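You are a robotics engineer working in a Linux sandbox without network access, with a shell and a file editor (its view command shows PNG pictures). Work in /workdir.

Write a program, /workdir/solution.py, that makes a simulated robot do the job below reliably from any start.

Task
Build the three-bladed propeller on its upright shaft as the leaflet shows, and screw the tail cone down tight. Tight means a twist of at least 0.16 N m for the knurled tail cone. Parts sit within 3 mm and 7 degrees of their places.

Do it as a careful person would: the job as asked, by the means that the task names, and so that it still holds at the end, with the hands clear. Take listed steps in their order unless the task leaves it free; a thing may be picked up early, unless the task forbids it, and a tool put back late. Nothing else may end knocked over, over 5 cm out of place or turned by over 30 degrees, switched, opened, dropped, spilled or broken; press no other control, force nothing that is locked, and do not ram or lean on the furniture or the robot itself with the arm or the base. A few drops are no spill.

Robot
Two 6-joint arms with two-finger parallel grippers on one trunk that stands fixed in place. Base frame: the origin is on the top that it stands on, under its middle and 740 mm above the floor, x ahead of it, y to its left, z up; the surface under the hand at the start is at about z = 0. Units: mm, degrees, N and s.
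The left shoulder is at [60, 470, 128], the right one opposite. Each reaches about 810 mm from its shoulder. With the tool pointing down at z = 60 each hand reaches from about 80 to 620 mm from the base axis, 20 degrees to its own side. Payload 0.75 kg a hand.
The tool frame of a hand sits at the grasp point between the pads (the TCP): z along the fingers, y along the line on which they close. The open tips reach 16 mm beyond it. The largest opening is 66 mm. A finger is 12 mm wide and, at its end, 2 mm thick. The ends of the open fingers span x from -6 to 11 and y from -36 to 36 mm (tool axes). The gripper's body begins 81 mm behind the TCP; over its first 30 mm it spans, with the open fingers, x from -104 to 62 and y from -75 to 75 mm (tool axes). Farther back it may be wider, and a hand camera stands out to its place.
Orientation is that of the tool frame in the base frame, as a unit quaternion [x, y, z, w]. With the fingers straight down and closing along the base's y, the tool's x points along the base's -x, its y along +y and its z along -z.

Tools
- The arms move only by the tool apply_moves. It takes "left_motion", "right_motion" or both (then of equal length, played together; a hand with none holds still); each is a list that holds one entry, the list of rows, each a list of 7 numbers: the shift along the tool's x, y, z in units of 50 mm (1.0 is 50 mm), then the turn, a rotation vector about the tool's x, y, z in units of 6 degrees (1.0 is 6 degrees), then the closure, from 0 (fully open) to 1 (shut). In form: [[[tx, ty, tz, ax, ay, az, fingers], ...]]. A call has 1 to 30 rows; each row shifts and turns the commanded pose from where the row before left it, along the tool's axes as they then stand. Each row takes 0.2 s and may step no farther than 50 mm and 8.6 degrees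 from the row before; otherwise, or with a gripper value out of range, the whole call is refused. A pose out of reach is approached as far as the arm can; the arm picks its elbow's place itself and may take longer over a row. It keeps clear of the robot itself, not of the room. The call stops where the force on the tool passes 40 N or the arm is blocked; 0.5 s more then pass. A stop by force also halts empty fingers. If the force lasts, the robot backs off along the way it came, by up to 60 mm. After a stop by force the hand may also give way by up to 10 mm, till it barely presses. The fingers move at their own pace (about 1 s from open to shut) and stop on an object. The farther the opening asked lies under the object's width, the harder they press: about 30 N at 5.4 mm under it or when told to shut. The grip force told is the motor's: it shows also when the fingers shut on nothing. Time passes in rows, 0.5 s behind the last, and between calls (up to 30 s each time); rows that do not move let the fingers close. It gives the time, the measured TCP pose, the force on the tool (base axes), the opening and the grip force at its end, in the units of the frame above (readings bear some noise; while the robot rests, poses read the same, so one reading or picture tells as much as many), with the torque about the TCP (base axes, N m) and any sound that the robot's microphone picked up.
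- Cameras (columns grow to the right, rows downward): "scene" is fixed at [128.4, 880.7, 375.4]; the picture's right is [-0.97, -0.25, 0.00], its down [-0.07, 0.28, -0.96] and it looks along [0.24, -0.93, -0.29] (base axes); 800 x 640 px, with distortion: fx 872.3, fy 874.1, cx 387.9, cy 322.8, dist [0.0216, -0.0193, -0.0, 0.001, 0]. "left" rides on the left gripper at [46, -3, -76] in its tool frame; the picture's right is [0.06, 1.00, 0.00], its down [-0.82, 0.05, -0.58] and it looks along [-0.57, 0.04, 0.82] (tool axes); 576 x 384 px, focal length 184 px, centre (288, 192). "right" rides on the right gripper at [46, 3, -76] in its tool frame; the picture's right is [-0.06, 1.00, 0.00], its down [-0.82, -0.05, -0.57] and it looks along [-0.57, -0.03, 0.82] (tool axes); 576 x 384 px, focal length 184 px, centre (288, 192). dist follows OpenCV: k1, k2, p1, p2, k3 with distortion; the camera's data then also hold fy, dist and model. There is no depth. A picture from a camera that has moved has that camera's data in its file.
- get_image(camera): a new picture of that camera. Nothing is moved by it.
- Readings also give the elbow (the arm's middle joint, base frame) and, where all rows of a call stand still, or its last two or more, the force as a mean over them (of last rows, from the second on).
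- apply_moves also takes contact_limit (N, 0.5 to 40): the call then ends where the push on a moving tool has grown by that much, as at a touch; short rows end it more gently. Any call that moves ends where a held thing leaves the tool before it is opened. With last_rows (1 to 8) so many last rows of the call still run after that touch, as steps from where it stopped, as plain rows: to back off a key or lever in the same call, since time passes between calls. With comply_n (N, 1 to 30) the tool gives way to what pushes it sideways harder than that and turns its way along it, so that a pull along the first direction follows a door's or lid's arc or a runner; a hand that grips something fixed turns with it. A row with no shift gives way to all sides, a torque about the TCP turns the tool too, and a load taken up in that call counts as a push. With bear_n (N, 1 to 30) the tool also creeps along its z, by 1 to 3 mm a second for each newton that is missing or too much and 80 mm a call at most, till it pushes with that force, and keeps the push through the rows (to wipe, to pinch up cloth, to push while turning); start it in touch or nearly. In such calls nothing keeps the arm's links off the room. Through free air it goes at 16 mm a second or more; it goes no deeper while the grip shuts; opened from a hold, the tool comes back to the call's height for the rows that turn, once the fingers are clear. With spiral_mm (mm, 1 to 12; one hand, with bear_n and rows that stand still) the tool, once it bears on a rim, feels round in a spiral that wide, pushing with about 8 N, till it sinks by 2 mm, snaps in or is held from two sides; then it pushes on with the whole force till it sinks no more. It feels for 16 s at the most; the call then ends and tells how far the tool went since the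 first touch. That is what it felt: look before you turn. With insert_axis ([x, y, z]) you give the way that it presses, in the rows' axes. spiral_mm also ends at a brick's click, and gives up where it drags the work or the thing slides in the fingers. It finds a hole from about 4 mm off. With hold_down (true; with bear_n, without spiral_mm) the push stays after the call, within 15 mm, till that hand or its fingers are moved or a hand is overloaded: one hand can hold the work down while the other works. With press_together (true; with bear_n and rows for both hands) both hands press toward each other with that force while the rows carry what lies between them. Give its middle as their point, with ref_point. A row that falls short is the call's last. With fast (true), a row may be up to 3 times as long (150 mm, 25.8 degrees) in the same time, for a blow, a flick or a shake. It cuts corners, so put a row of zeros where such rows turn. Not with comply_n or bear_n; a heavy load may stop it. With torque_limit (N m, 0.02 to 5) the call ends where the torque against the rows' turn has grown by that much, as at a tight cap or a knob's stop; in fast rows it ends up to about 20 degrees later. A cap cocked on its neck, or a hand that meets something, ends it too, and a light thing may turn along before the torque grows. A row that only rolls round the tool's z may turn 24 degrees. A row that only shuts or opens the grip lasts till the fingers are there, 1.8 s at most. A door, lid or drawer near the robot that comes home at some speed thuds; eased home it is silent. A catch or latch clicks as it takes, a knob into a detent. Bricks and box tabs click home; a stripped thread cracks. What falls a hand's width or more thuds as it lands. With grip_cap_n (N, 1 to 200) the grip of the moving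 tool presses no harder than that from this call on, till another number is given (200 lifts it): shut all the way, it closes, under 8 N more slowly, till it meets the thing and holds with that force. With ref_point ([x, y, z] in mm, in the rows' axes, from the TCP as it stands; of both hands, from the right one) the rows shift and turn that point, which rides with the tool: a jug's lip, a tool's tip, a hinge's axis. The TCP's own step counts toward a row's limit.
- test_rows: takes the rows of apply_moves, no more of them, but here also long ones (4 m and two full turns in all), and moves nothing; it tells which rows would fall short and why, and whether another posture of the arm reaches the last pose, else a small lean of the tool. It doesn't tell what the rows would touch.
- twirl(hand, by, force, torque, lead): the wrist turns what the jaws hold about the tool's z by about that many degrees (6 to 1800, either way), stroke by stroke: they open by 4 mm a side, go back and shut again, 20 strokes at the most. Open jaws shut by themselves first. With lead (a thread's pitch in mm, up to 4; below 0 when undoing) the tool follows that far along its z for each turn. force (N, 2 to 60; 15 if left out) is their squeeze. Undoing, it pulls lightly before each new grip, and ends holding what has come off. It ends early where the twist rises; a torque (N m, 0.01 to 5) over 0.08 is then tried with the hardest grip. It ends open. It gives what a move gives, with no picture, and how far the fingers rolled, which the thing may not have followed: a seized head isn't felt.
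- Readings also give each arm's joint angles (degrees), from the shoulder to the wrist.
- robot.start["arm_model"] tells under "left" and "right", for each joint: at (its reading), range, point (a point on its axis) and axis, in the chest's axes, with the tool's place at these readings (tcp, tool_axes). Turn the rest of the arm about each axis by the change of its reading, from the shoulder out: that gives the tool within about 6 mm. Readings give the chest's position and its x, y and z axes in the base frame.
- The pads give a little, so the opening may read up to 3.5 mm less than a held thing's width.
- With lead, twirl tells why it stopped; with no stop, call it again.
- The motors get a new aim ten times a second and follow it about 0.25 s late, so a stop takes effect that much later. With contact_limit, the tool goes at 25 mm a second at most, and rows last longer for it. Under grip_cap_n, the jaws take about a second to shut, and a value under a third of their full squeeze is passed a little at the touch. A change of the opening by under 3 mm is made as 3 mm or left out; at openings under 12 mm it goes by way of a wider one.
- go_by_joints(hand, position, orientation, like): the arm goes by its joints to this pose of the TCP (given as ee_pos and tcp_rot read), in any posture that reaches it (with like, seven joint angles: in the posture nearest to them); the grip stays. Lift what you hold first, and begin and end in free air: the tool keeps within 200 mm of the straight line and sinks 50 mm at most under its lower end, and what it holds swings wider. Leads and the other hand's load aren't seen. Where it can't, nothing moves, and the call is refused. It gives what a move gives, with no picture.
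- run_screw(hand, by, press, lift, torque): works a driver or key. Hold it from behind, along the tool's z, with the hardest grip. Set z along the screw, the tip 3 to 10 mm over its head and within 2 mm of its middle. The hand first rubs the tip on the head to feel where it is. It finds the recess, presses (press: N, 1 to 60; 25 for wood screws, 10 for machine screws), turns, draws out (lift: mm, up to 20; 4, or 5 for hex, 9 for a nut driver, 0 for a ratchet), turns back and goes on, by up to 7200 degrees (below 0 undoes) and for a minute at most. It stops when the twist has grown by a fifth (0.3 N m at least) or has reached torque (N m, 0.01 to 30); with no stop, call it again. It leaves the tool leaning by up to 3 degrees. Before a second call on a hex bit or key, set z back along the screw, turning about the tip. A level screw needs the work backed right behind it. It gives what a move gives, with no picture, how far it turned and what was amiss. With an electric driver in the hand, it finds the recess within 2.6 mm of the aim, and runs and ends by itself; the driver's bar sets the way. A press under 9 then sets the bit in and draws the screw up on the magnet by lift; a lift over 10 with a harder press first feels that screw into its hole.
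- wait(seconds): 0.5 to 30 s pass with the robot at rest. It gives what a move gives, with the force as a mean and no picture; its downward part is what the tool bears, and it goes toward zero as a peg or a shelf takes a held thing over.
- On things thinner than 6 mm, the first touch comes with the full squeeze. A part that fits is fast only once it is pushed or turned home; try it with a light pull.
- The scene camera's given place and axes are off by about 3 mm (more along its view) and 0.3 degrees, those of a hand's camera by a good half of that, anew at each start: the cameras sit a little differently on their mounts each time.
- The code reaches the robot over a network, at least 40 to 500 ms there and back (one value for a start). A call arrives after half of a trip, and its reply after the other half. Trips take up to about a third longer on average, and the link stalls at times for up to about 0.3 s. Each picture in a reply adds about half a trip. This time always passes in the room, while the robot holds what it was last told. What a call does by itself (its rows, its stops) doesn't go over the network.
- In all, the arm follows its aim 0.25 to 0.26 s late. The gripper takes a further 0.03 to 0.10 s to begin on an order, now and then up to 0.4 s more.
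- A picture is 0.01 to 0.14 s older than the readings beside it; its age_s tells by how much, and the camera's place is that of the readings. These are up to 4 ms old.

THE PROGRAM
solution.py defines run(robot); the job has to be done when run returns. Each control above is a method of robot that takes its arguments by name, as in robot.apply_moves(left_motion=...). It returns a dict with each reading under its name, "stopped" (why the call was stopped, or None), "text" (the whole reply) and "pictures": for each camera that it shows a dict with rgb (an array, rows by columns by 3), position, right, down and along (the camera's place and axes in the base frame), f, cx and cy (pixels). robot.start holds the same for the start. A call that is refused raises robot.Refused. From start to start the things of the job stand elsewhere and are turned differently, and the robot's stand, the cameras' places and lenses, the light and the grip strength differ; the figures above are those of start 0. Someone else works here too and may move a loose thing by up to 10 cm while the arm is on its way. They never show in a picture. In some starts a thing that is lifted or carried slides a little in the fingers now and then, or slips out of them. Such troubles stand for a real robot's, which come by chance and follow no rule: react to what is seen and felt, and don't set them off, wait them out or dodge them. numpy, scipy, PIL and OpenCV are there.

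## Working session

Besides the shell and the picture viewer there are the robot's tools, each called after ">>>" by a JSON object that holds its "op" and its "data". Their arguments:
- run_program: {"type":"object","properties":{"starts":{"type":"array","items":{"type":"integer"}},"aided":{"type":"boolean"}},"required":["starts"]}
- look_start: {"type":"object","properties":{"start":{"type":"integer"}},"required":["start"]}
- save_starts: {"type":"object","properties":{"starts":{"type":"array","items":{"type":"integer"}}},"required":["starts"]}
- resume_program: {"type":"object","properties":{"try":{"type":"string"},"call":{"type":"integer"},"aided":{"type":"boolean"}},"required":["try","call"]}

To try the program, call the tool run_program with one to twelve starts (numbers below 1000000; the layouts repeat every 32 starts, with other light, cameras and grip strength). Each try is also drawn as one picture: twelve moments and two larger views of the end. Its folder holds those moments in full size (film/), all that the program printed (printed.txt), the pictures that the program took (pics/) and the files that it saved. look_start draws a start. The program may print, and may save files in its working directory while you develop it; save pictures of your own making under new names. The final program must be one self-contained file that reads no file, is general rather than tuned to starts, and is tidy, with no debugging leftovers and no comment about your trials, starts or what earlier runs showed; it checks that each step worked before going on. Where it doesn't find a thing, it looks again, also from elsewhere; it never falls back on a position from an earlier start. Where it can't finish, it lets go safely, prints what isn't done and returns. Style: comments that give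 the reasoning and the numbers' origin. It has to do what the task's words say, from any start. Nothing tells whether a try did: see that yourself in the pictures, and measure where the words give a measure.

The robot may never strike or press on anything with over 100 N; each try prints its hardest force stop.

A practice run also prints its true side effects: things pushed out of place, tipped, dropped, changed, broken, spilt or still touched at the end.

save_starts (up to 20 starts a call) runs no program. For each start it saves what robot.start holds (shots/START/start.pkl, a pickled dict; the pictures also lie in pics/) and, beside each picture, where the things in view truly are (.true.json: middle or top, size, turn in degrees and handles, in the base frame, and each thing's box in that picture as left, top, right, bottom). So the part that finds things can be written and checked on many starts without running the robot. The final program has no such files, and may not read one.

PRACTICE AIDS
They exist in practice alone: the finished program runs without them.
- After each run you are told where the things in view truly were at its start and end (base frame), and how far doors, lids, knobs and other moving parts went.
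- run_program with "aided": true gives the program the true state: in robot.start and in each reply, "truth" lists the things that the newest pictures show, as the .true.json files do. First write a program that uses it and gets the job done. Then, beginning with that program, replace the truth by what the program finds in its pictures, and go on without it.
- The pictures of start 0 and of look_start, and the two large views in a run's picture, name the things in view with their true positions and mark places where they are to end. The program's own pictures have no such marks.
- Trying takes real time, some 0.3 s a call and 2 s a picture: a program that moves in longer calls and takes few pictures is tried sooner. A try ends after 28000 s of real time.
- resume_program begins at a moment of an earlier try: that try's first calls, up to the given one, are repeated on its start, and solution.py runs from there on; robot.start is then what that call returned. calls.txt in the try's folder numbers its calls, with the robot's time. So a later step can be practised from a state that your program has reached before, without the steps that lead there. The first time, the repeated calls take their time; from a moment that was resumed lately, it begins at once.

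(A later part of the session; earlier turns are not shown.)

```bash
cd /workdir && cat src/a_geom.py src/d_bench.py
```

```text
"""Builds the three-bladed propeller on its shaft and screws the tail cone down.

The leaflet's order is: bearing (flange down), washer, dowelled hub half, three vanes,
toothed hub half (teeth between the roots), tail cone.

The arms read their pose some degrees wrong and stick in their joints, while the bores
leave only tenths of a millimetre. So everything is measured in the hand cameras by
fitting the outlines of known shapes: the board and block tell where the hand truly is,
and a part's outline tells how it lies, how it sits in the fingers and whether it is home.

Poses are 4 x 4 matrices; lengths are in mm and angles in degrees unless noted.
"""
import functools
import itertools

import cv2
import numpy as np
from scipy.spatial import ConvexHull, KDTree
from scipy.spatial.transform import Rotation

DEG = np.pi / 180


class Trouble(Exception):
    """A step cannot be done as things stand."""


# ---------------------------------------------------------------------------- geometry

def turn(axis, angle):
    """Turn about x, y or z (0, 1, 2); an array of angles gives a stack of poses."""
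    angle = np.asarray(angle, float) * DEG
    T = np.tile(np.eye(4), angle.shape + (1, 1))
    i, j = (axis + 1) % 3, (axis + 2) % 3
    T[..., i, i] = T[..., j, j] = np.cos(angle)
    T[..., j, i] = np.sin(angle)
    T[..., i, j] = -np.sin(angle)
    return T


def shift(x=0., y=0., z=0.):
    T = np.eye(4)
    T[:3, 3] = x, y, z
    return T


def frame(R, p):
    T = shift(*p)
    T[:3, :3] = R
    return T


def invert(T):
    return frame(T[:3, :3].T, -T[:3, :3].T @ T[:3, 3])


def carry(T, points):
    """The points as the pose T (or each of a stack of poses) places them."""
    points = np.asarray(points, float)
    if T.ndim == 2:
        return points @ T[:3, :3].T + T[:3, 3]
    return points @ T[..., :3, :3].swapaxes(-1, -2) + T[..., None, :3, 3]


def rotvec(R):
    return Rotation.from_matrix(R).as_rotvec() / DEG


def nudge(T, step, about=None):
    """T after a step: a shift and a rotation vector, in base axes, about a point (its own
    origin if none is given). A stack of poses takes a stack of steps."""
    about = T[..., :3, 3] if about is None else about
    R = Rotation.from_rotvec(step[..., 3:].reshape(-1, 3) * DEG).as_matrix()
    R = R.reshape(step.shape[:-1] + (3, 3))
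    moved = T.copy()
    moved[..., :3, 3] -= about
    moved[..., :3, :] = R @ moved[..., :3, :]
    moved[..., :3, 3] += about + step[..., :3]
    return moved


def gap(A, B, point=(0, 0, 0)):
    """The step that takes pose A to pose B, at a point given in their own axes."""
    return np.r_[carry(B, point) - carry(A, point), rotvec(B[:3, :3] @ A[:3, :3].T)]


def length(v):
    return np.linalg.norm(v, axis=-1)


def angle_between(a, b):
    return np.arccos(np.clip((a * b).sum(-1) / length(a) / length(b), -1, 1)) / DEG


def ramp(x, a, b):
    return np.clip((x - a) / (b - a), 0, 1)


def best_of(results):
    """Of tuples that begin with a score, the one with the highest."""
    return max(results, key=lambda result: result[0])


def top_few(count, results):
    return sorted(results, key=lambda result: -result[0])[:count]


def spread(*sigmas):
    return np.diag(np.square(np.array(sigmas, float)))


def box(xs, ys, zs):
    return np.array([[x, y, z] for x in xs for y in ys for z in zs], float)


def lathe(profile, n=36, at=(0, 0)):
    """Points of a turned shape, from its (radius, height) pairs."""
    a = np.arange(n) * 2 * np.pi / n
    return np.vstack([np.c_[at[0] + r * np.cos(a), at[1] + r * np.sin(a), np.full(n, z)]
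                      for r, z in profile])


def planes_of(points):
    return np.unique(ConvexHull(points).equations.round(5), axis=0)


# ------------------------------------------------------------------------------ shapes

class Shape:
    """A union of convex solids, with samples along the edges that can show in a picture.

    holes are rims (centre, radius, side). sheets are solids that hide and collide but
    whose own edges are no true ones; curves gives their outline. keep picks the edge
    samples that are worth matching.
    """

    def __init__(self, solids, holes=(), sheets=(), curves=(), step=1.5, keep=None):
        self.solids = [*solids, *sheets]
        self.planes = [planes_of(s) for s in self.solids]
        self.corners = np.vstack(self.solids)
        self.hull = self.corners[ConvexHull(self.corners).vertices]
        self.middle = (self.hull.min(0) + self.hull.max(0)) / 2
        rows = [row for s in solids for row in self._edge_samples(s, step)]
        for centre, radius, side in holes:
            for a in np.linspace(0, 2 * np.pi, max(12, round(9 * radius / step)), False):
                c, s = np.cos(a), np.sin(a)
                rows.append([*np.add(centre, (radius * c, radius * s, 0)), -s, c, 0,
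                             0, 0, side, 0, 0, side, 1, 1])
        for curve in curves:
            for p, t in zip(curve, np.gradient(curve, axis=0)):
                rows.append([*p, *t / length(t), 0, 0, 1, 0, 0, -1, 1, length(t) / step])
        rows = np.array(rows, float)
        if keep:
            rows = rows[keep(rows[:, :3])]
        self.point, self.tangent, self.face_a, self.face_b = np.split(rows[:, :12], 4, 1)
        self.sharp, self.weight = rows[:, 12] > 0, rows[:, 13]

    @staticmethod
    def _edge_samples(points, step):
        hull = ConvexHull(points)
        normals = hull.equations[:, :3]
        for i, (corners, neighbours) in enumerate(zip(hull.simplices, hull.neighbors)):
            for k, j in enumerate(neighbours):
                fold = normals[i] @ normals[j]
                if j < i or fold > .99999:
                    continue
                a, b = points[np.delete(corners, k)]
                span = length(b - a)
                n = max(1, round(span / step))
                for t in (np.arange(n) + .5) / n:
                    # A fold under 25 degrees is a facet of a round face, not an edge.
                    yield [*(a + t * (b - a)), *(b - a) / span, *normals[i], *normals[j],
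                           fold < np.cos(25 * DEG), span / n / step]

    def hides(self, points, eye):
        """Which points the shape hides from the eye (both in the shape's axes)."""
        rays = eye - points
        hidden = np.zeros(len(points), bool)
        for planes in self.planes:
            slope = rays @ planes[:, :3].T
            depth = points @ planes[:, :3].T + planes[:, 3] + .15  # a face hides not itself
            t = -depth / np.where(abs(slope) < 1e-9, 1e-9, slope)
            enter = np.where(slope < 0, t, -1e9).max(1)
            leave = np.where(slope >= 0, t, 1e9).min(1)
            hidden |= (enter < leave) & (leave > 0) & (enter < 1)
        return hidden

    def edges(self, eye, outline_only):
        rays = eye - self.point
        a, b = (self.face_a * rays).sum(1) > 0, (self.face_b * rays).sum(1) > 0
        shown = np.flatnonzero((a != b) | (self.sharp & a & b & (not outline_only)))
        return shown[~self.hides(self.point[shown], eye)]

    def skin(self, step=2.5):
        """Points all over the surface, about step apart, for collision tests."""
        points = []
        for solid in self.solids:
            for a, b, c in solid[ConvexHull(solid).simplices]:
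                n = int(max(length(a - b), length(b - c), length(c - a)) / step * 1.5) + 1
                i, j = np.triu_indices(n + 1)
                points.append(a + np.outer(i / n, b - a) + np.outer(1 - j / n, c - a))
        points = np.vstack(points)
        return points[np.unique((points / step).round(), axis=0, return_index=True)[1]]


def sectors(radius, half_width, bottom, top):
    """What three channels along 0, 120 and 240 degrees leave standing of a disc."""
    edge = np.arcsin(half_width / radius)
    a = np.linspace(edge, 120 * DEG - edge, 10)
    plan = [*zip(radius * np.cos(a), radius * np.sin(a)), (half_width / 3 ** .5, half_width)]
    points = [(x, y, z) for x, y in plan for z in (bottom, top)]
    return [carry(turn(2, spin), points) for spin in (0, 120, 240)]


def vane_shape():
    """Origin in the middle of the root's hole, blade along x; the same upside down."""
    edge = np.array([(8.4, 4, 4), (12, 6.5, 5.7), (18, 9.7, 8), (26, 15, 10.3),
                     (34, 19.6, 11.4), (42, 23.3, 11.7), (48, 22.7, 10.2), (54, 20.8, 8.5),
                     (60, 17.2, 6.5), (65, 12.1, 3.9), (68, 5, 1.5), (68.5, 0, 0)])
    other = edge * (1, -1, -1)
    sheets = [np.vstack([edge[i:i + 2], other[i:i + 2],
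                         box(edge[i:i + 2, 0], (0,), (-1, 1) if i > 1 else (-4, 4))])
              for i in range(len(edge) - 1)]
    t = np.arange(1, len(edge) - 1, .25) + .125
    curve = np.array([np.interp(t, np.arange(len(edge)), c) for c in edge.T]).T
    return Shape([box((-7.6, 8.4), (-8, 8), (-6.8, 6.8))], sheets=sheets,
                 holes=[((0, 0, 6.8), 2.7, 1), ((0, 0, -6.8), 2.7, -1)],
                 curves=[curve, curve * (1, -1, -1)], step=1.2)


# All sizes were measured in close-up pictures and are good to about 0.2 mm. A turned
# part has its origin in the middle of the face that goes down.
DOWEL_CIRCLE = 17
SHAPES = {
    'bearing': Shape([lathe([(16, 0), (16, 5)]), lathe([(10.9, 5), (10.9, 28)])],
                     holes=[((0, 0, 28), 4.9, 1), ((0, 0, 0), 5, -1)]),
    'washer': Shape([lathe([(16, 0), (16, 4)])],
                    holes=[((0, 0, 4), 5.8, 1), ((0, 0, 0), 5.8, -1)]),
    'dowelled half': Shape(
        [lathe([(21, 0), (26, 4.4), (26, 8)], 48), lathe([(8, 8), (8, 22)], 24),
         *sectors(26, 8.5, 8, 11),
         *(carry(turn(2, spin), lathe([(2.5, 8), (2.5, 19.4)], 16, (DOWEL_CIRCLE, 0)))
           for spin in (0, 120, 240))],
        holes=[((0, 0, 22), 4.9, 1), ((0, 0, 0), 4.9, -1)]),
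    'vane': vane_shape(),
    'toothed half': Shape(
        [lathe([(26, 10), (26, 12.2), (19.1, 20)], 48), *sectors(25.4, 8.3, 0, 10)],
        holes=[((0, 0, 20), 4.85, 1), ((0, 0, 10), 4.85, -1)]),
    'cone': Shape([lathe([(16, 0), (16, 12)]),
                   lathe([(15.5, 12), (15.2, 17), (14.2, 22), (12.2, 27), (8.8, 32), (5, 36),
                          (1.8, 38)])], holes=[((0, 0, 0), 4.1, -1)]),
}
SKINS = {kind: shape.skin() for kind, shape in SHAPES.items()}
COLOURS = {kind: 'brass' for kind in SHAPES} | {'washer': 'red', 'cone': 'steel'}

# The board with what is fixed on it; its origin is on the table, under the shaft.
BOARD_X, BOARD_Y, BOARD_TOP = (-100, 150), (-270, 270), 12
BLOCK_HALF, BLOCK_TOP, SHAFT_TOP = 55.65, 38, 115
PEGS = [(23 + 80 * i, -142) for i in (-1, 0, 1)]
RING, WASHER_POST = (40, 130), (-50, 205)
BOARD = Shape([box(BOARD_X, BOARD_Y, (0, BOARD_TOP))], step=5)
BOARD_RIM = Shape(BOARD.solids, step=5, keep=lambda p: p[:, 2] > BOARD_TOP - .1)
# Only the top of the block shows blue; its edges are rounded by 2.2 mm.
BLOCK = Shape([np.vstack([
    box((-BLOCK_HALF + dx, BLOCK_HALF - dx), (-BLOCK_HALF + dy, BLOCK_HALF - dy), (z,))
    for inset, z in ((0, BOARD_TOP), (0, 35.8), (.17, 36.65), (.65, 37.35), (1.35, 37.83),
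                     (2.2, BLOCK_TOP))
    for dx, dy in ((inset, 2.2), (2.2, inset))])], step=3,
    keep=lambda p: (p[:, 2] > 35.7) & (abs(p[:, :2]).min(1) < 52))
STEELWORK = Shape([lathe([(4.8, BLOCK_TOP), (4.8, 99)], 24),
                   lathe([(4.5, 99), (4.5, SHAFT_TOP)], 24),
                   *(lathe([(4.2, BLOCK_TOP), (4.2, 42.3)], 12, (x, y))
                     for x in (-44, 44) for y in (-44, 44))],
                  step=2, keep=lambda p: p[:, 2] > BLOCK_TOP + .1)
STANDS = Shape([*(box((x - 10.85, x + 10.85), (y - 8.9, y + 8.9), (BOARD_TOP, 24))
                  for x, y in PEGS), lathe([(17.9, BOARD_TOP), (17.9, 18.3)], 32, RING)],
               holes=[((*RING, 18.3), 8.9, 1)], step=2,
               sheets=[*(lathe([(2.5, 24), (2.5, 36)], 8, at) for at in PEGS),
                       lathe([(8, BOARD_TOP), (8, 20)], 12, WASHER_POST),
                       lathe([(4.5, 20), (4.5, 27)], 12, WASHER_POST)],
               keep=lambda p: p[:, 2] > BOARD_TOP + .1)
# The leaflet is a card 297 mm high that leans back; its top edge stands 265 mm high.
LEAFLET_TOP, LEAFLET_RUN = 265, 134


# ---------------------------------------------------------------------- the work place

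class Part:
    def __init__(self, kind, pose, score=0.):
        self.kind, self.pose, self.score = kind, pose, score
        self.fitted = False  # on the shaft or a dowel
        self.home = False  # seen to sit there as it should
        self.in_hand = None  # its pose in the tool's axes while it is held
        self.anchor = None  # the same, as it was when taken or after its last slide
        self.mishaps = []  # the arm and its pose at each pick that failed

    @property
    def shape(self):
        return SHAPES[self.kind]

    @property
    def middle(self):
        return carry(self.pose, self.shape.middle)


def rim(xs, ys, heights):
    corners = box(xs, ys, (0,))[[0, 1, 3, 2]]
    line = np.vstack([np.linspace(a, b, int(length(b - a) / 4))
                      for a, b in zip(corners, np.roll(corners, 1, 0))])
    return np.vstack([line + (0, 0, z) for z in heights])


BOARD_EDGE = rim(BOARD_X, BOARD_Y, (BOARD_TOP,))
FIXTURE_POINTS = np.vstack([rim(*[(-BLOCK_HALF, BLOCK_HALF)] * 2, (BLOCK_TOP, 25)),
                            STEELWORK.skin(), STANDS.skin(3)])
# The trunk and the pedestals of the arms, as far out as test_rows keeps a hand from them.
ROBOT_POINTS = np.vstack([
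    lathe([(60, 10), (60, 30), (60, 50), (50, 70), (45, 90), (40, 110), (30, 140)], 40),
    *(lathe([(118, 10), (118, 35), (112, 60), (100, 85), (82, 105), (70, 130), (70, 170)],
            48, at[:2]) for at in SHOULDERS.values())])
HAND_PLANES = np.array([np.resize(planes_of(solid), (12, 4))
                        for solid in (*finger_solids(0), *BODY)])
AROUND_BLOCK = Shape([box(*[(-BLOCK_HALF - 10, BLOCK_HALF + 10)] * 2, (0, BLOCK_TOP + 4))],
                     step=50)
SILL = 592  # from the board's middle, as it is first found, to the window sill on the right


class Bench:
    """What is known of the table: the board, the leaflet and the parts."""

    def __init__(self):
        # Until they are seen: where they would be most in the way.
        self.board, self.sill = shift(300, 80), 80 - SILL
        self.leaflet = np.array([0, 460.])  # its foot is at x = slope * y + offset
        self.parts = []

    @property
    def stack(self):
        return [part for part in self.parts if part.fitted]

    def ground(self, points, inset=0, stands=False):
        """The height of what is fixed under each point."""
        x, y, _ = np.moveaxis(carry(invert(self.board), points), -1, 0)
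        tops = [(BOARD_TOP, np.maximum(abs(x - np.mean(BOARD_X)) - np.ptp(BOARD_X) / 2,
                                       abs(y) - BOARD_Y[1])),
                (BLOCK_TOP, np.maximum(abs(x), abs(y)) - BLOCK_HALF)]
        if stands:
            tops += [(24, np.maximum(abs(x - px) - 11, abs(y - py) - 9)) for px, py in PEGS]
            tops += [(18, np.hypot(x - RING[0], y - RING[1]) - 18),
                     (20, np.hypot(x - WASHER_POST[0], y - WASHER_POST[1]) - 8)]
        return np.max([top * (outside < -inset) for top, outside in tops], 0)

    def before_leaflet(self, points):
        """The distance of each point in front of the leaflet's face."""
        x, y, z = np.moveaxis(points, -1, 0)
        return (np.polyval(self.leaflet, y) + z * LEAFLET_RUN / LEAFLET_TOP - x) * .89

    def let_down(self, kind, pose):
        """The pose lowered or raised till the part touches what is under it."""
        points = carry(pose, SKINS[kind][::3])
        return shift(z=(self.ground(points, 1.5, True) - points[:, 2]).max()) @ pose

    def obstacles(self, but=(), rims=True):
        """Points on everything that stands up from the flat tops."""
        return np.vstack([carry(self.board, FIXTURE_POINTS), ROBOT_POINTS,
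                          *[carry(self.board, BOARD_EDGE)] * rims,
                          *(carry(p.pose, SKINS[p.kind]) for p in self.parts
                            if p not in but and p.in_hand is None)])

    def headroom(self, poses, half):
        """The hand's clearance from the flat tops and the leaflet. A fingertip that
        grazes a top does no harm on an arm this soft, so that counts 3 mm more."""
        corners = carry(poses, np.vstack([*both(finger_solids(half)), *BODY]))
        return np.minimum(corners[..., 2] - self.ground(corners) + 3,
                          self.before_leaflet(corners) - 2).min(-1)

    @staticmethod
    def elbowroom(pose, half, points):
        """The hand's clearance from these points, up to 30 mm."""
        local = carry(invert(pose), points)
        local[:, 1] = abs(local[:, 1])
        local = local[(local[:, 2] < 46) & (local[:, 1] < 110) & (abs(local[:, 0] + 30) < 130)]
        planes = HAND_PLANES.copy()
        planes[:2, :, 3] -= planes[:2, :, 1] * half
        return (planes[..., :3] @ local.T + planes[..., 3:]).max(1).min(initial=30)

    def room(self, poses, half, points):
        return np.minimum(self.headroom(poses, half),
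                          [self.elbowroom(pose, half, points) for pose in poses])

    def strain(self, arm, joints):
        """A cost that grows toward the ends of the joints' ranges; infinite beyond them."""
        waist, shoulder, elbow, twist, pitch, roll = np.moveaxis(joints, -1, 0)
        base = SHOULDERS[arm.side]
        # A nearly straight elbow loses its hold on the reach, a straight wrist on the roll.
        cost = (ramp(elbow, 45, 24) ** 2 * 6 + ramp(elbow, 140, 165) ** 2 * 6
                + ramp(pitch, 108, 122) ** 2 * 4 + ramp(pitch, 35, 15) ** 2 * 4
                + ramp(abs(roll), 150, 169) ** 2 * 4 + (twist / 70) ** 2)
        valid = ((24 < elbow) & (elbow < 165) & (15 < pitch) & (pitch < 122)
                 & (abs(roll) < 169) & (abs(twist) < 110) & (shoulder < 65))
        valid &= (length((joints[..., None, :] - arm.barred) / (10, 10, 6, 20, 15, 40)) > 1).all(-1)
        # The robot refuses to bring the forearm within some 100 mm of its trunk.
        reach = length((links(arm.side, joints)[3, ..., :3, 3] - base)[..., :2])
        way = np.stack([np.cos(waist * DEG), np.sin(waist * DEG)], -1)
        nearest = np.clip(-way @ base[:2], 0, reach)
        valid &= length(base[:2] + way * nearest[..., None]) > 110
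        if arm.side == 'right':  # leaning back swings the upper arm's top toward the sill
            lean = UPPER_ARM[2] * np.sin(shoulder * DEG) - 25
            valid &= base[1] + lean * np.sin(waist * DEG) - 40 * np.cos(waist * DEG) > self.sill
        return np.where(valid, cost, np.inf)

    def landmarks(self, view):
        """The fixed shapes to be sought in a view; the two plainest come first."""
        block = [(BLOCK, self.board)]
        return [Target(view, BOARD, self.board, ('wood', 'green'), block),
                Target(view, BLOCK, self.board, ('blue', 'not blue'), [(STEELWORK, self.board)]),
                Target(view, STEELWORK, self.board, ('not blue', 'blue')),
                Target(view, STANDS, self.board, None, block),
                Target(view, BOARD_RIM, self.board, None, block)]

    def find_board(self, views):
        """Places the board by the block, the one blue square of its size on the table."""
        grid = np.stack(np.mgrid[60:560:4, -400:400:4, BLOCK_TOP:BLOCK_TOP + 1], -1)[:, :, 0]
        blue = cv2.blur(mosaic(views, 'blue', grid), (28, 28))
        found = blue.max() > .35  # the propeller hides up to half of it
        if found:
            self.board = shift(*grid[blue > blue.max() - .02].mean(0)[:2])
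        return found

    def follow_board(self, views):
        """Finds the board's place and heading anew, and shifts what is on it along."""
        before = self.board
        riders = [part for part in self.parts if self.ground(part.middle) > 0]
        if not self.find_board(views):
            raise Trouble('the blue block is not to be seen')
        rough = self.board

        def fitted(heading):
            self.board = rough @ turn(2, heading)
            step, share, _ = fit([t for view in views for t in self.landmarks(view)[:2]],
                                 rough[:3, 3], spread(10, 10, .01, .01, .01, 5),
                                 (9, 6, 4, 2.5, 1.5, 1))
            return share, nudge(self.board, step)

        self.board = best_of(map(fitted, range(-30, 31, 10)))[1]
        for part in riders:
            part.pose = self.board @ invert(before) @ part.pose

    def stray_area(self, view):
        """The area (square mm) that tells that the board has been moved: blue beside the
        block, and the green table where the board should be."""
        grid = np.stack(np.mgrid[-200:201:4, -268:269:4, BOARD_TOP:BOARD_TOP + 1], -1)
        points = carry(self.board, grid.reshape(-1, 3))
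        rays = view.eye - points
        # Far or slanting rays would strike too far from where they seem to.
        points = points[view.shows(points) & (length(rays) < np.minimum(350, 2.4 * rays[:, 2]))]
        if not len(points):
            return 0
        back, pixels = invert(self.board), view.project(points)
        beside = ~AROUND_BLOCK.hides(carry(back, points), carry(back, view.eye))
        blue = (sample(view.colour('blue'), pixels) > .8) & beside
        green = (sample(view.colour('green'), pixels) > .8) & (self.ground(points, 10) > 0)
        return 16 * (blue | green).sum()

    def find_leaflet(self, views):
        """Fits a line to the foot of the leaflet, where white paper begins."""
        x, y = self.board[:2, 3]
        grid = np.stack(np.mgrid[x + 155:x + 300:2, y - 280:y + 340:10, 0:1], -1)[:, :, 0]
        paper = cv2.blur(mosaic(views, 'steel', grid), (1, 7)) > .5
        foot = grid[paper.argmax(0), np.arange(paper.shape[1])][paper.sum(0) > 12]
        if len(foot) > 10:
            slopes = np.tan(np.arange(-12, 12.1, .5) * DEG)
            offsets = foot[:, 0] - np.outer(slopes, foot[:, 1])
            middles = np.median(offsets, 1)
            best = np.minimum(abs(offsets - middles[:, None]), 5).sum(1).argmin()
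            self.leaflet = np.array([slopes[best], middles[best] - 1])

    def cover_leaflet(self, view):
        """Masks the leaflet, whose drawings have the parts' colours."""
        pixels = np.stack(np.meshgrid(*map(np.arange, view.free.shape[::-1])), -1)
        view.free &= self.before_leaflet(view.on_level(pixels, 0)) > 0


def mosaic(views, colour, grid):
    """A colour's share at each point of a level grid, as a mean over the views."""
    total, weight = 0, 1e-6
    for view in views:
        pixels, depth = view.project(grid), view.depth(grid)
        share = sample(view.free, pixels) * (depth > 50) * (300 / length(grid - view.eye)) ** 4
        total, weight = total + share * sample(view.colour(colour), pixels), weight + share
    return np.float32(total / weight)
```

```bash
cd /workdir && cat src/b_vision.py; cat dev/exp.py; cat dev/sum.sh
```

```text
# ------------------------------------------------------------------------------ vision

def camera_pose(picture):
    axes = np.array([picture['right'], picture['down'], picture['along']], float).T
    return frame(Rotation.from_matrix(axes).as_matrix(), picture['position'])


def sample(image, at):
    """The image at an (n, 2) or (n, m, 2) array of pixel positions; 0 outside it."""
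    at = np.asarray(at, np.float32)
    values = cv2.remap(image, at.reshape(len(at), -1, 2), None, cv2.INTER_LINEAR)
    return values.reshape(at.shape[:-1] + image.shape[2:])


class View:
    """A hand camera's picture with its pose, its edges and its colour classes."""

    def __init__(self, picture, pose, gain):
        self.pose = pose
        self.focal = picture['f']
        self.centre = np.array([picture['cx'], picture['cy']]) - .5
        self.raw = picture['rgb'][:330]  # lower rows show only the gripper
        image = cv2.GaussianBlur(self.raw * np.float32(gain), (0, 0), .7)
        red, green, blue = cv2.split(image)
        self.light = image.mean(2)
        self.level = cv2.GaussianBlur(self.light, (0, 0), 3) + 30
        # Brass on wood differs more in colour than in brightness.
        channels = cv2.merge([.6 * self.light, red - blue, 1.5 * (red - green)])
        self.dx = cv2.Sobel(channels, -1, 1, 0) / 8
        self.dy = cv2.Sobel(channels, -1, 0, 1) / 8
        self.redness = np.log((red + 8) / (green + 8))
        self.blueness = np.log((blue + 8) / (green + 8))
        self.free = np.pad(np.ones(np.subtract(self.light.shape, 6), np.uint8), 3)
        self._classes = {}

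    def colour(self, name):
        """How surely each pixel has this colour, from 0 to 1.

        With the wood balanced to (redness, blueness) = (0.17, -0.3), brass is near
        (0.33, -0.73), the table (-0.16, -0.13), and steel and paper (0.04, -0.06).
        """
        if name not in self._classes:
            r, b, light, get = self.redness, self.blueness, self.light, self.colour
            self._classes[name] = np.float32({
                'blue': lambda: ramp(b - r, .3, .6),
                'green': lambda: (ramp(r, 0, -.08) * ramp(b, .12, .03) * ramp(light, 25, 45)
                                  * (self.raw[..., 0] < 240)),  # red is cut off in bright wood
                'wood': lambda: ramp(r, .02, .1),
                'black': lambda: ramp(light, 105, 75) * ramp(abs(b - r), .6, .4),
                'brass': lambda: ramp(b, -.38, -.5) * ramp(b + r, -.12, -.25),
                'red': lambda: ramp(r, .4, .6) * ramp(b + r, .1, .3),
                'steel': lambda: (ramp(b, -.2, -.12) * ramp(r, -.07, -.02) * ramp(r, .2, .12)
                                  * ramp(b - r, .15, .05) * ramp(light, 60, 85)),
                'glare': lambda: ramp(self.raw[..., 1].astype(float), 225, 245),
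                'not blue': lambda: 1 - get('blue'),
                'not black': lambda: 1 - get('black'),
            }[name]())
        return self._classes[name]

    def evidence(self, kind):
        """Per pixel, from -1 (not a part of this kind) to 1; glare and holes say nothing."""
        own = self.colour(COLOURS[kind])
        against = (1 - self.colour('glare')) * ramp(self.light, 25, 50)
        if COLOURS[kind] == 'steel':  # it mirrors the wood and the table
            against = against * (.3 + .7 * np.maximum(self.colour('brass'), self.colour('blue')))
        elif COLOURS[kind] == 'brass':  # sheen and dowels look grey
            against = against * (1 - self.colour('steel'))
        return np.float32((own - (1 - own) * against) * self.free)

    def grain(self):
        """Per pixel, the edges' direction as cosine and sine of twice its angle."""
        xx, yy, xy = ((a * b).sum(2) for a, b in ((self.dx, self.dx), (self.dy, self.dy),
                                                  (self.dx, self.dy)))
        scale = self.free / (xx + yy + (.025 * self.level) ** 2)
        return cv2.GaussianBlur(cv2.merge([(yy - xx) * scale, -2 * xy * scale]), (0, 0), 1.2)

    @property
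    def eye(self):
        return self.pose[:3, 3]

    def depth(self, points):
        return (points - self.eye) @ self.pose[:3, 2]

    def project(self, points):
        local = (points - self.eye) @ self.pose[:3, :3]
        return self.centre + self.focal * local[..., :2] / np.maximum(local[..., 2:], 1)

    def on_level(self, pixels, z):
        """Where the pixels' rays meet the level z."""
        flat = (np.asarray(pixels, float) - self.centre) / self.focal
        rays = flat @ self.pose[:3, :2].T + self.pose[:3, 2]
        return self.eye + rays * (z - self.eye[2]) / np.minimum(rays[..., 2:], -1e-3)

    def shows(self, points):
        return (sample(self.free, self.project(points)) > 0) & (self.depth(points) > 15)

    def silhouette(self, solids, pose, corner=(0, 0), size=None):
        mask = np.zeros(size or self.free.shape, np.uint8)
        for solid in solids:
            points = carry(pose, solid)
            if self.depth(points).min() > 1:
                pixels = np.int32((self.project(points) - corner) * 8)
                cv2.fillConvexPoly(mask, cv2.convexHull(pixels), 1, shift=3)
        return mask

    def cover(self, solids, pose, margin=2):
        """Leaves the pixels behind these solids out of all further matching."""
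        kernel = np.ones((2 * margin + 1,) * 2, np.uint8)
        self.free = self.free & (1 - cv2.dilate(self.silhouette(solids, pose), kernel))


class Target:
    """A shape that is expected in a view. sides names the colours inside and outside
    its outline, where only the outline is to be matched; blockers may hide it."""

    def __init__(self, view, shape, pose, sides=None, blockers=()):
        self.view, self.shape, self.pose, self.sides = view, shape, pose, sides
        self.blockers = blockers

    def probe(self, pose, reach):
        """Looks across each edge sample, reach pixels to either side, for picture edges."""
        view, shape = self.view, self.shape
        index = shape.edges(carry(invert(pose), view.eye), self.sides is not None)
        points = carry(pose, shape.point[index])
        shown = view.shows(points) if len(index) else np.zeros(0, bool)
        for other, other_pose in self.blockers:
            back = invert(other_pose)
            shown[shown] = ~other.hides(carry(back, points[shown]), carry(back, view.eye))
        if not shown.any():
            return None
        index, points = index[shown], points[shown]
        local, pixels = carry(invert(view.pose), points), view.project(points)
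        along = view.project(points + .1 * shape.tangent[index] @ pose[:3, :3].T) - pixels
        span = length(along) + 1e-9
        along /= span[:, None]
        across = along[:, ::-1] * (-1, 1)
        # pull: pixels across the edge for each mm that the sample moves.
        pull = np.c_[across, -(across * local[:, :2]).sum(1) / local[:, 2]]
        pull = pull * view.focal / local[:, 2:] @ view.pose[:3, :3].T
        outward = (shape.face_a[index] + shape.face_b[index]) @ pose[:3, :3].T
        sign = np.where((pull * outward).sum(1) < 0, -1, 1)[:, None]
        across, along, pull = (across * sign)[:, None], along[:, None], pull * sign
        steps = np.arange(-reach - .5, reach + .6, .5)
        line = pixels[:, None] + steps[:, None] * across
        level = sample(view.level, pixels)[:, None]
        dx, dy = sample(view.dx, line), sample(view.dy, line)
        slope = length(dx * across[..., :1] + dy * across[..., 1:]) / level
        askew = length(dx * along[..., :1] + dy * along[..., 1:]) / level
        before, peak, after = slope[:, :-2], slope[:, 1:-1], slope[:, 2:]
        crest = (peak >= before) & (peak > after)
        bend = np.minimum(before - 2 * peak + after, -1e-9)
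        offset = steps[1:-1] + np.where(crest, .25 * (before - after) / bend, 0)
        # A step of 2.5 % a pixel is about what grain and shading give by themselves.
        s = np.maximum(peak - 1.5 * askew[:, 1:-1], 0)
        strength = crest * s * s / (s * s + .025 ** 2) * (.5 + np.minimum(s, .3) / .3)
        for name, side in zip(self.sides or (), (-2, 2)):
            strength = strength * sample(view.colour(name), line[:, 1:-1] + side * across)
        weight = shape.weight[index] * np.minimum(1, 10 * span * local[:, 2] / view.focal)
        return points, pull, weight, offset, strength


def fit(targets, about, prior, blurs=(4, 2.5, 1.5, 1, .7)):
    """Finds the one step about a point that lays all targets on the pictures' edges.

    Each edge sample is drawn to the picture edges near it, within a blur (pixels) that
    narrows in turn. prior is the step's covariance. Returns the step, the share of the
    edges that found a match, and the information that the pictures gave.
    """
    step, stiffness = np.zeros(6), np.linalg.inv(prior)
    for blur in blurs:
        probes = [t.probe(nudge(t.pose, step, about), np.ceil(2.2 * blur)) for t in targets]
        if not any(probes):
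            return step, 0., np.zeros((6, 6))
        points, pull, weight, offset, strength = map(np.concatenate,
                                                     zip(*filter(None, probes)))
        jacobian = np.c_[pull, np.cross(points - about - step[:3], pull) * DEG]
        change = np.zeros(6)
        for _ in range(4):
            miss = offset - (jacobian @ change)[:, None]
            match = strength * np.exp(-miss * miss / (2 * blur * blur))
            total = match.sum(1)
            found = weight * total / (total + .15)
            weighted = jacobian.T * found / (2 * blur) ** 2
            information = weighted @ jacobian
            force = weighted @ ((match * miss).sum(1) / (total + 1e-9))
            change += np.linalg.solve(information + stiffness,
                                      force - stiffness @ (step + change))
        turned = Rotation.from_rotvec(change[3:] * DEG) * Rotation.from_rotvec(step[3:] * DEG)
        step = np.r_[step[:3] + change[:3], turned.as_rotvec() / DEG]
    return step, found.sum() / weight.sum(), information


def refine(views, kind, pose, prior, blurs=(4, 2.5, 1.5, 1, .7), blockers=()):
    """A part's pose after fitting it to the views, and the share of its edges matched."""
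    shape = SHAPES[kind]
    about = carry(pose, shape.middle)
    targets = [Target(view, shape, pose, blockers=blockers) for view in views]
    step, share, _ = fit(targets, about, prior, blurs)
    return nudge(pose, step, about), share


def overlap(views, kind, pose):
    """How well the part's silhouette agrees with the colours in and just around it."""
    agree = total = 1e-9
    for view in views:
        inside = view.silhouette(SHAPES[kind].solids, pose) & view.free
        if inside.any():
            width = int(np.sqrt(inside.sum()) / 5) + 1
            around = cv2.dilate(inside, np.ones((2 * width + 1,) * 2, np.uint8)) > inside
            evidence = view.evidence(kind)
            agree += evidence[inside > 0].sum() - np.maximum(evidence[around], 0).sum()
            total += inside.sum()
    return agree / total if total > 1 else 0.


# The tilts in which the turned parts come to rest, free or leaning on an edge, each with
# the lead in score that it needs to be believed.
HALF_TILTS = {0: 0, 22: 0, 158: .15, 180: .1}
TILTS = {'bearing': {0: 0, 28: 0, 103: 0, 180: .05}, 'washer': {0: 0, 22: 0},
         'dowelled half': HALF_TILTS, 'toothed half': HALF_TILTS,
         'cone': {0: 0, 90: .05, 107: 0}}
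# Scores under these mean that the part is not there; an empty place gives less than 0.
CONVINCING = {kind: .55 for kind in SHAPES} | {'cone': .3}
UP = np.array([0, 0, 1.])


def attitudes(kind):
    """Families of rough ways in which a part may lie, some 15 to 30 degrees apart."""
    if kind == 'vane':
        return [turn(2, np.arange(0, 360, 15)) @ turn(1, pitch) @ turn(0, roll)
                for pitch, roll in ((9, -16), (5, 5), (0, -48), (22, -10), (-15, -25),
                                    (0, 55), (0, 95))]
    return [turn(2, np.arange(0, 360, 15 if 45 < tilt < 135 else 30 if tilt % 180 else 360))
            @ turn(1, tilt) for tilt in TILTS[kind]]


def merit(views, kind, pose, share, let_down):
    """A pose's score: near 1 for a brass part that is there, 0.5 to 0.9 for the cone."""
    tilt = angle_between(pose[:3, 2], UP)
    oddity = min((lead + .15 * ramp(abs(tilt - usual), 5, 25)
                  for usual, lead in TILTS.get(kind, {}).items()), default=0)
    afloat = abs(pose[2, 3] - let_down(kind, pose)[2, 3])
    return share + .5 * overlap(views, kind, pose) - oddity - .2 * ramp(afloat, 2, 12)


def stencil(view, shape, pose, centre, half):
    """The shape's silhouette and the direction of its edges, to be laid over a view's
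    evidence and grain. An edge counts as much as a strip of colour 9 mm wide."""
    image = np.zeros((2 * half + 1, 2 * half + 1, 3), np.float32)
    image[..., 0] = view.silhouette(shape.solids, pose, centre - half, image.shape[:2])
    index = shape.edges(carry(invert(pose), view.eye), False)
    pixels = view.project(carry(pose, shape.point[index]))
    along = view.project(carry(pose, shape.point[index] + shape.tangent[index])) - pixels
    twice = 2 * np.arctan2(along[:, 1], along[:, 0])
    weight = 9 * shape.weight[index] * length(along) * view.focal / view.depth(pose[:3, 3])
    x, y = np.int32(pixels - centre + half + .5).clip(0, 2 * half).T
    np.add.at(image[..., 1:], (y, x), weight[:, None] * np.c_[np.cos(twice), np.sin(twice)])
    return image


def recognise(views, kind, spot, let_down, reach=22):
    """The best score and pose for a part of this kind within reach of a spot.

    Stencils of all attitudes are slid over the first view, and let_down rests each pose
    on what lies under it. The best few are then fitted to the edges in all views.
    """
    shape, view = SHAPES[kind], views[0]
    scale = view.focal / view.depth(spot)
    half = int(1.5 * scale * length(shape.hull - shape.middle).max()) + 2
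    slack = int(reach * scale)
    centre = view.project(spot).round()
    scene = np.pad(np.dstack([view.evidence(kind), view.grain()]), ((400,), (400,), (0,)))
    scene = cv2.getRectSubPix(scene, (2 * (half + slack) + 1,) * 2, tuple(centre + 400))

    def guess(attitude):
        pose = let_down(kind, shift(*spot - carry(attitude, shape.middle)) @ attitude)
        middle = carry(pose, shape.middle)
        match = cv2.matchTemplate(scene, stencil(view, shape, pose, view.project(middle), half),
                                  cv2.TM_CCORR)
        _, score, _, at = cv2.minMaxLoc(match)
        for _ in range(2):
            step = view.on_level(centre + at - slack, middle[2]) - middle
            pose = let_down(kind, shift(*step) @ pose)
            middle = carry(pose, shape.middle)
        return score, pose

    def fitted(pose, blurs):
        prior = spread(4, 4, 1.5, 5, 5, 12) if kind == 'cone' else spread(4, 4, 3, 12, 12, 12)
        pose, share = refine(views, kind, pose, prior, blurs)
        return merit(views, kind, pose, share, let_down), pose

    # The cone's outline is too faint for its stencil alone to tell which way it points.
    each, in_all = (12, 24) if kind == 'cone' else (3, 9)
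    guesses = [g for family in attitudes(kind) for g in top_few(each, map(guess, family))]
    results = []
    for _, pose in top_few(3, (fitted(pose, (3, 2, 1.3)) for _, pose in top_few(in_all, guesses))):
        if 'half' in kind:  # a silhouette doesn't tell where the channels point
            pose = best_of(fitted(pose @ turn(2, spin), (2, 1.3)) for spin in range(0, 120, 15))[1]
        results.append(fitted(pose, (2, 1.3, 1, .7)))
    return best_of(results)


def find_in_hand(view, kind, anchor, grip_point, up, pressed, blockers):
    """The pose of a pinched part in tool axes, the share of its edges matched, and the
    anchor for the next time. Fits start from that, lest their small errors add up.

    Between the pads the part can slide along x and z and pivot about y. All of that is
    tried against the picture's grain; the anchor moves only for a clearly better match.
    A part that has just been pressed down on something can only have slid up.
    """
    shape, grain = SHAPES[kind], view.grain()
    pads = carry(anchor, grip_point)
    slides = np.stack(np.mgrid[-8:8.1:.8, :1, -8:12.1:1.], -1).reshape(-1, 3)
    guesses = []
    for pivot in range(-60, 61, 6):
        turned = nudge(anchor, np.array([0, 0, 0, 0, pivot, 0.]), pads)
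        index = shape.edges(carry(invert(turned), view.eye), False)
        points = carry(turned, shape.point[index])
        along = (view.project(carry(turned, shape.point[index] + shape.tangent[index]))
                 - view.project(points))
        twice = 2 * np.arctan2(along[:, 1], along[:, 0])
        weight = shape.weight[index] * length(along)
        found = sample(grain, view.project(points + slides[:, None]))
        scores = (found * np.c_[np.cos(twice), np.sin(twice)]).sum(-1) @ weight / weight.sum()
        guesses.append((scores.max(), shift(*slides[scores.argmax()]) @ turned))
    # Only the part's apparent size tells its distance from the camera, and sheen or brass
    # behind it can put that off by several mm. It helps that weight and pushes act vertically.
    prior = spread(.5, .4, .5, 2, 2.5, 2)
    prior[:3, :3] += np.outer(up * (1, 0, 1), up * (1, 0, 1)) * 1.2 ** 2
    results = []
    for guess in [anchor] + [guess for _, guess in top_few(6, guesses)]:
        pose, share = refine([view], kind, guess, prior, (2.5, 1.5, 1, .7), blockers)
        step = gap(anchor, pose, grip_point)
        doubt = (.03 + .05 * ramp(length(step[:3]), 2, 8) + .2 * ramp(length(step[3:]), 5, 40)
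                 + .1 * ramp(length(np.cross(step[:3], up)), 1, 4)
                 + .5 * pressed * ramp(step[:3] @ up, -1, -3))
        score = share + .3 * overlap([view], kind, pose)
        if guess is anchor:
            results.append((score, pose, share, anchor))
        elif carry(pose, grip_point)[2] < TIP + 6:  # farther out the pads would have lost it
            results.append((score - doubt, pose, share,
                            nudge(anchor, step * (1, 0, 1, 0, 1, 0), pads)))
    return best_of(results)[1:]


from harness import *
class Enough(Exception): pass
N=[0]
def count(j,k,n):
    N[0]+=1
    if N[0]>7: raise Enough()
before(Builder,'recover',count)
def torque_test(j):
    part=j.bench.stack[-1];part=[p for p in j.bench.stack if p.kind=='cone'][0]
    arm,seat=j.retake(part);j.take_hold(arm,part);arm.roll(arm.joints[5]);q0=arm.joints[5]
    for i in range(14):
        arm.send([arm.aim@turn(2,1)]*4)
        log('TQ',i+1,f'lag {joints_for(arm.side,arm.aim)[5]-arm.joints[5]:.2f} moved {arm.joints[5]-q0:.2f} twist {arm.twist:.3f}',R.last['text'].split('time_s')[0],[l for l in R.last['text'].split('\n')[1:] if not l.startswith(('left','right','chest'))])
    j.let_go(arm,5)
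def main(j,R):
    try:
        j.build();print('BUILT')
    except Trouble as t: print('GIVEN UP',t,j.remaining())
    except Enough: print('ENOUGH')
    j.stand_clear()
def main(j,R):
    try:
        if os.path.exists('/workdir/dev/recover_first') and R.base: j.recover(j.remaining()[0],0)
        j.build();print('BUILT')
    except Trouble as t: print('GIVEN UP',t,j.remaining())
    except Enough: print('ENOUGH')
    j.stand_clear()
#!/bin/bash
for d in /workdir/runs/$1_start*; do echo "== $(basename $d) spiral $(grep -c SPIRAL $d/log.txt) locF $(grep -c 'locate.*False' $d/log.txt) settleF $(grep -c 'settle False' $d/log.txt) travel $(grep -c '] travel' $d/log.txt) setdown $(grep -c set_down $d/log.txt) $(tail -1 $d/log.txt | cut -d']' -f2 | awk '{printf "wall %d cpu %d",$2,$6}')"; grep -E "TROUBLE|BARRED|RETAKE|snug|stray|BOARD|STOP|PUT ASIDE|Error" $d/log.txt | grep -v "STOP stopped.*torque" | cut -c1-130; done
```

```bash
cd /workdir && dev/sum.sh 031 | cut -c1-150; awk -F'[][ ]' '$2>=375 && $2<=400' runs/031_start70/log.txt | cut -c1-220
```

```text
== 031_start64 spiral 0 locF 0 settleF 1 travel 1 setdown 4 wall 1853 cpu 130
[437 665s] STOP stopped in row 6 (left hand): the held thing left the tool; the commanded pose is now the measured one []
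[437 665s] TROUBLE stopped in row 6 (left hand): the held thing left the tool
[624 982s] snug 0.330 roll -150.1
== 031_start65 spiral 2 locF 0 settleF 9 travel 1 setdown 0 wall 2428 cpu 130
[327 521s] STOP stopped in row 3 (right hand): it sank and bears again, or is held from two sides; the commanded pose is now the m
[339 542s] STOP stopped in row 3 (right hand): it sank and bears again, or is held from two sides; the commanded pose is now the m
[406 629s] TROUBLE a part has come off the stack
[414 629s] RETAKE dowelled half
[437 676s] RETAKE dowelled half
[462 720s] RETAKE dowelled half
[489 768s] RETAKE dowelled half
[509 805s] RETAKE dowelled half
[534 843s] RETAKE dowelled half
[556 883s] RETAKE dowelled half
[578 917s] RETAKE dowelled half
[596 950s] RETAKE dowelled half
[620 986s] RETAKE dowelled half
[642 1027s] RETAKE dowelled half
[665 1062s] RETAKE dowelled half
[690 1105s] RETAKE dowelled half
[717 1152s] TROUBLE too many tries for the dowelled half
== 031_start66 spiral 0 locF 0 settleF 6 travel 0 setdown 2 wall 2182 cpu 114
[593 1233s] snug 0.339 roll -149.9
== 031_start67 spiral 0 locF 0 settleF 18 travel 1 setdown 2 wall 2428 cpu 140
[135 227s] RETAKE washer
[174 300s] STOP stopped in row 5 (left hand): the held thing left the tool; the commanded pose is now the measured one []
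[174 300s] TROUBLE stopped in row 5 (left hand): the held thing left the tool
[371 624s] RETAKE vane
[748 1304s] snug 0.343 roll -138.8
== 031_start68 spiral 0 locF 0 settleF 9 travel 0 setdown 3 wall 2438 cpu 162
[318 510s] STOP stopped in row 6 (right hand): the held thing left the tool; the commanded pose is now the measured one []
[318 510s] TROUBLE stopped in row 6 (right hand): the held thing left the tool
[497 794s] STOP stopped in row 5 (right hand): the held thing left the tool; the commanded pose is now the measured one []
[497 794s] TROUBLE stopped in row 5 (right hand): the held thing left the tool
[623 1003s] TROUBLE the cone is not where it was
[678 1103s] STOP stopped in row 8 (right hand): the held thing left the tool; the commanded pose is now the measured one []
[678 1103s] TROUBLE stopped in row 8 (right hand): the held thing left the tool
[852 1396s] snug 0.334 roll -149.9
== 031_start69 spiral 0 locF 0 settleF 5 travel 0 setdown 2 wall 2043 cpu 117
[279 470s] STOP stopped in row 7 (right hand): the held thing left the tool; the commanded pose is now the measured one []
[279 470s] TROUBLE stopped in row 7 (right hand): the held thing left the tool
[607 1072s] snug 0.344 roll -135.1
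== 031_start70 spiral 1 locF 1 settleF 13 travel 3 setdown 4 wall 2851 cpu 189
[248 484s] STOP stopped in row 3 (right hand): it sank and bears again, or is held from two sides; the commanded pose is now the m
[394 773s] TROUBLE the fingers do not get round the toothed half
[508 995s] STOP stopped in row 7 (left hand): the held thing left the tool; the commanded pose is now the measured one []
[508 995s] TROUBLE stopped in row 7 (left hand): the held thing left the tool
[622 1232s] STOP stopped in row 11 (left hand): the held thing left the tool; the commanded pose is now the measured one []
[622 1232s] TROUBLE stopped in row 11 (left hand): the held thing left the tool
[680 1345s] STOP stopped in row 15 (left hand): the held thing left the tool; the commanded pose is now the measured one []
[680 1345s] TROUBLE stopped in row 15 (left hand): the held thing left the tool
[856 1709s] snug 0.337 roll -150.5
== 031_start71 spiral 0 locF 0 settleF 3 travel 0 setdown 1 wall 1914 cpu 115
[32 0s] TROUBLE the bearing is not where it was
[502 1036s] snug 0.374 roll -149.6
== 031_start72 spiral 2 locF 1 settleF 15 travel 0 setdown 2 wall 2402 cpu 140
[370 606s] STOP stopped in row 3 (left hand): it sank and bears again, or is held from two sides; the commanded pose is now the me
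[458 744s] STOP stopped in row 3 (left hand): it sank and bears again, or is held from two sides; the commanded pose is now the me
[492 793s] STOP stopped in row 5 (left hand): the held thing left the tool; the commanded pose is now the measured one []
[492 793s] TROUBLE stopped in row 5 (left hand): the held thing left the tool
[779 1303s] snug 0.350 roll -149.9
== 031_start73 spiral 3 locF 0 settleF 7 travel 1 setdown 2 wall 2443 cpu 131
[325 540s] STOP stopped in row 3 (left hand): it sank and bears again, or is held from two sides; the commanded pose is now the me
[377 635s] STOP stopped in row 3 (left hand): it sank and bears again, or is held from two sides; the commanded pose is now the me
[380 639s] TROUBLE the vane does not go on
[382 642s] PUT ASIDE
[727 1275s] snug 0.377 roll -145.8
== 031_start74 spiral 0 locF 0 settleF 7 travel 0 setdown 1 wall 1753 cpu 91
[322 459s] TROUBLE the toothed half is not where it was
[575 890s] snug 0.344 roll -141.3
== 031_start76 spiral 0 locF 0 settleF 14 travel 1 setdown 3 wall 2504 cpu 181
[171 285s] STOP stopped in row 9 (right hand): the held thing left the tool; the commanded pose is now the measured one []
[171 285s] TROUBLE stopped in row 9 (right hand): the held thing left the tool
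[221 377s] STOP stopped in row 6 (right hand): the held thing left the tool; the commanded pose is now the measured one []
[221 377s] TROUBLE stopped in row 6 (right hand): the held thing left the tool
[776 1282s] snug 0.330 roll -146.5
[375 711s] sight toothed half 1.16 [492.3  31.    8.1] tilt 20.0 xhead -3.5 zhead -2
[376 711s] === PLAN toothed half left cost 5.2 at [492.  31.   8.] lean 26 grip 30
[386 760s] settle False [-1.5  1.1 -3.6 -0.7 -0.4  0.2]
[392 770s] settle False [-2.6  2.9 -6.4 -0.7 -0.8  0.5]
[394 773s] settle False [-2.7  4.6 -0.7  0.6  0.4  0. ]
[394 773s] TROUBLE the fingers do not get round the toothed half
[394 773s] RECOVER toothed half 0
[394 773s] CHECKPOINT 394 recover
```

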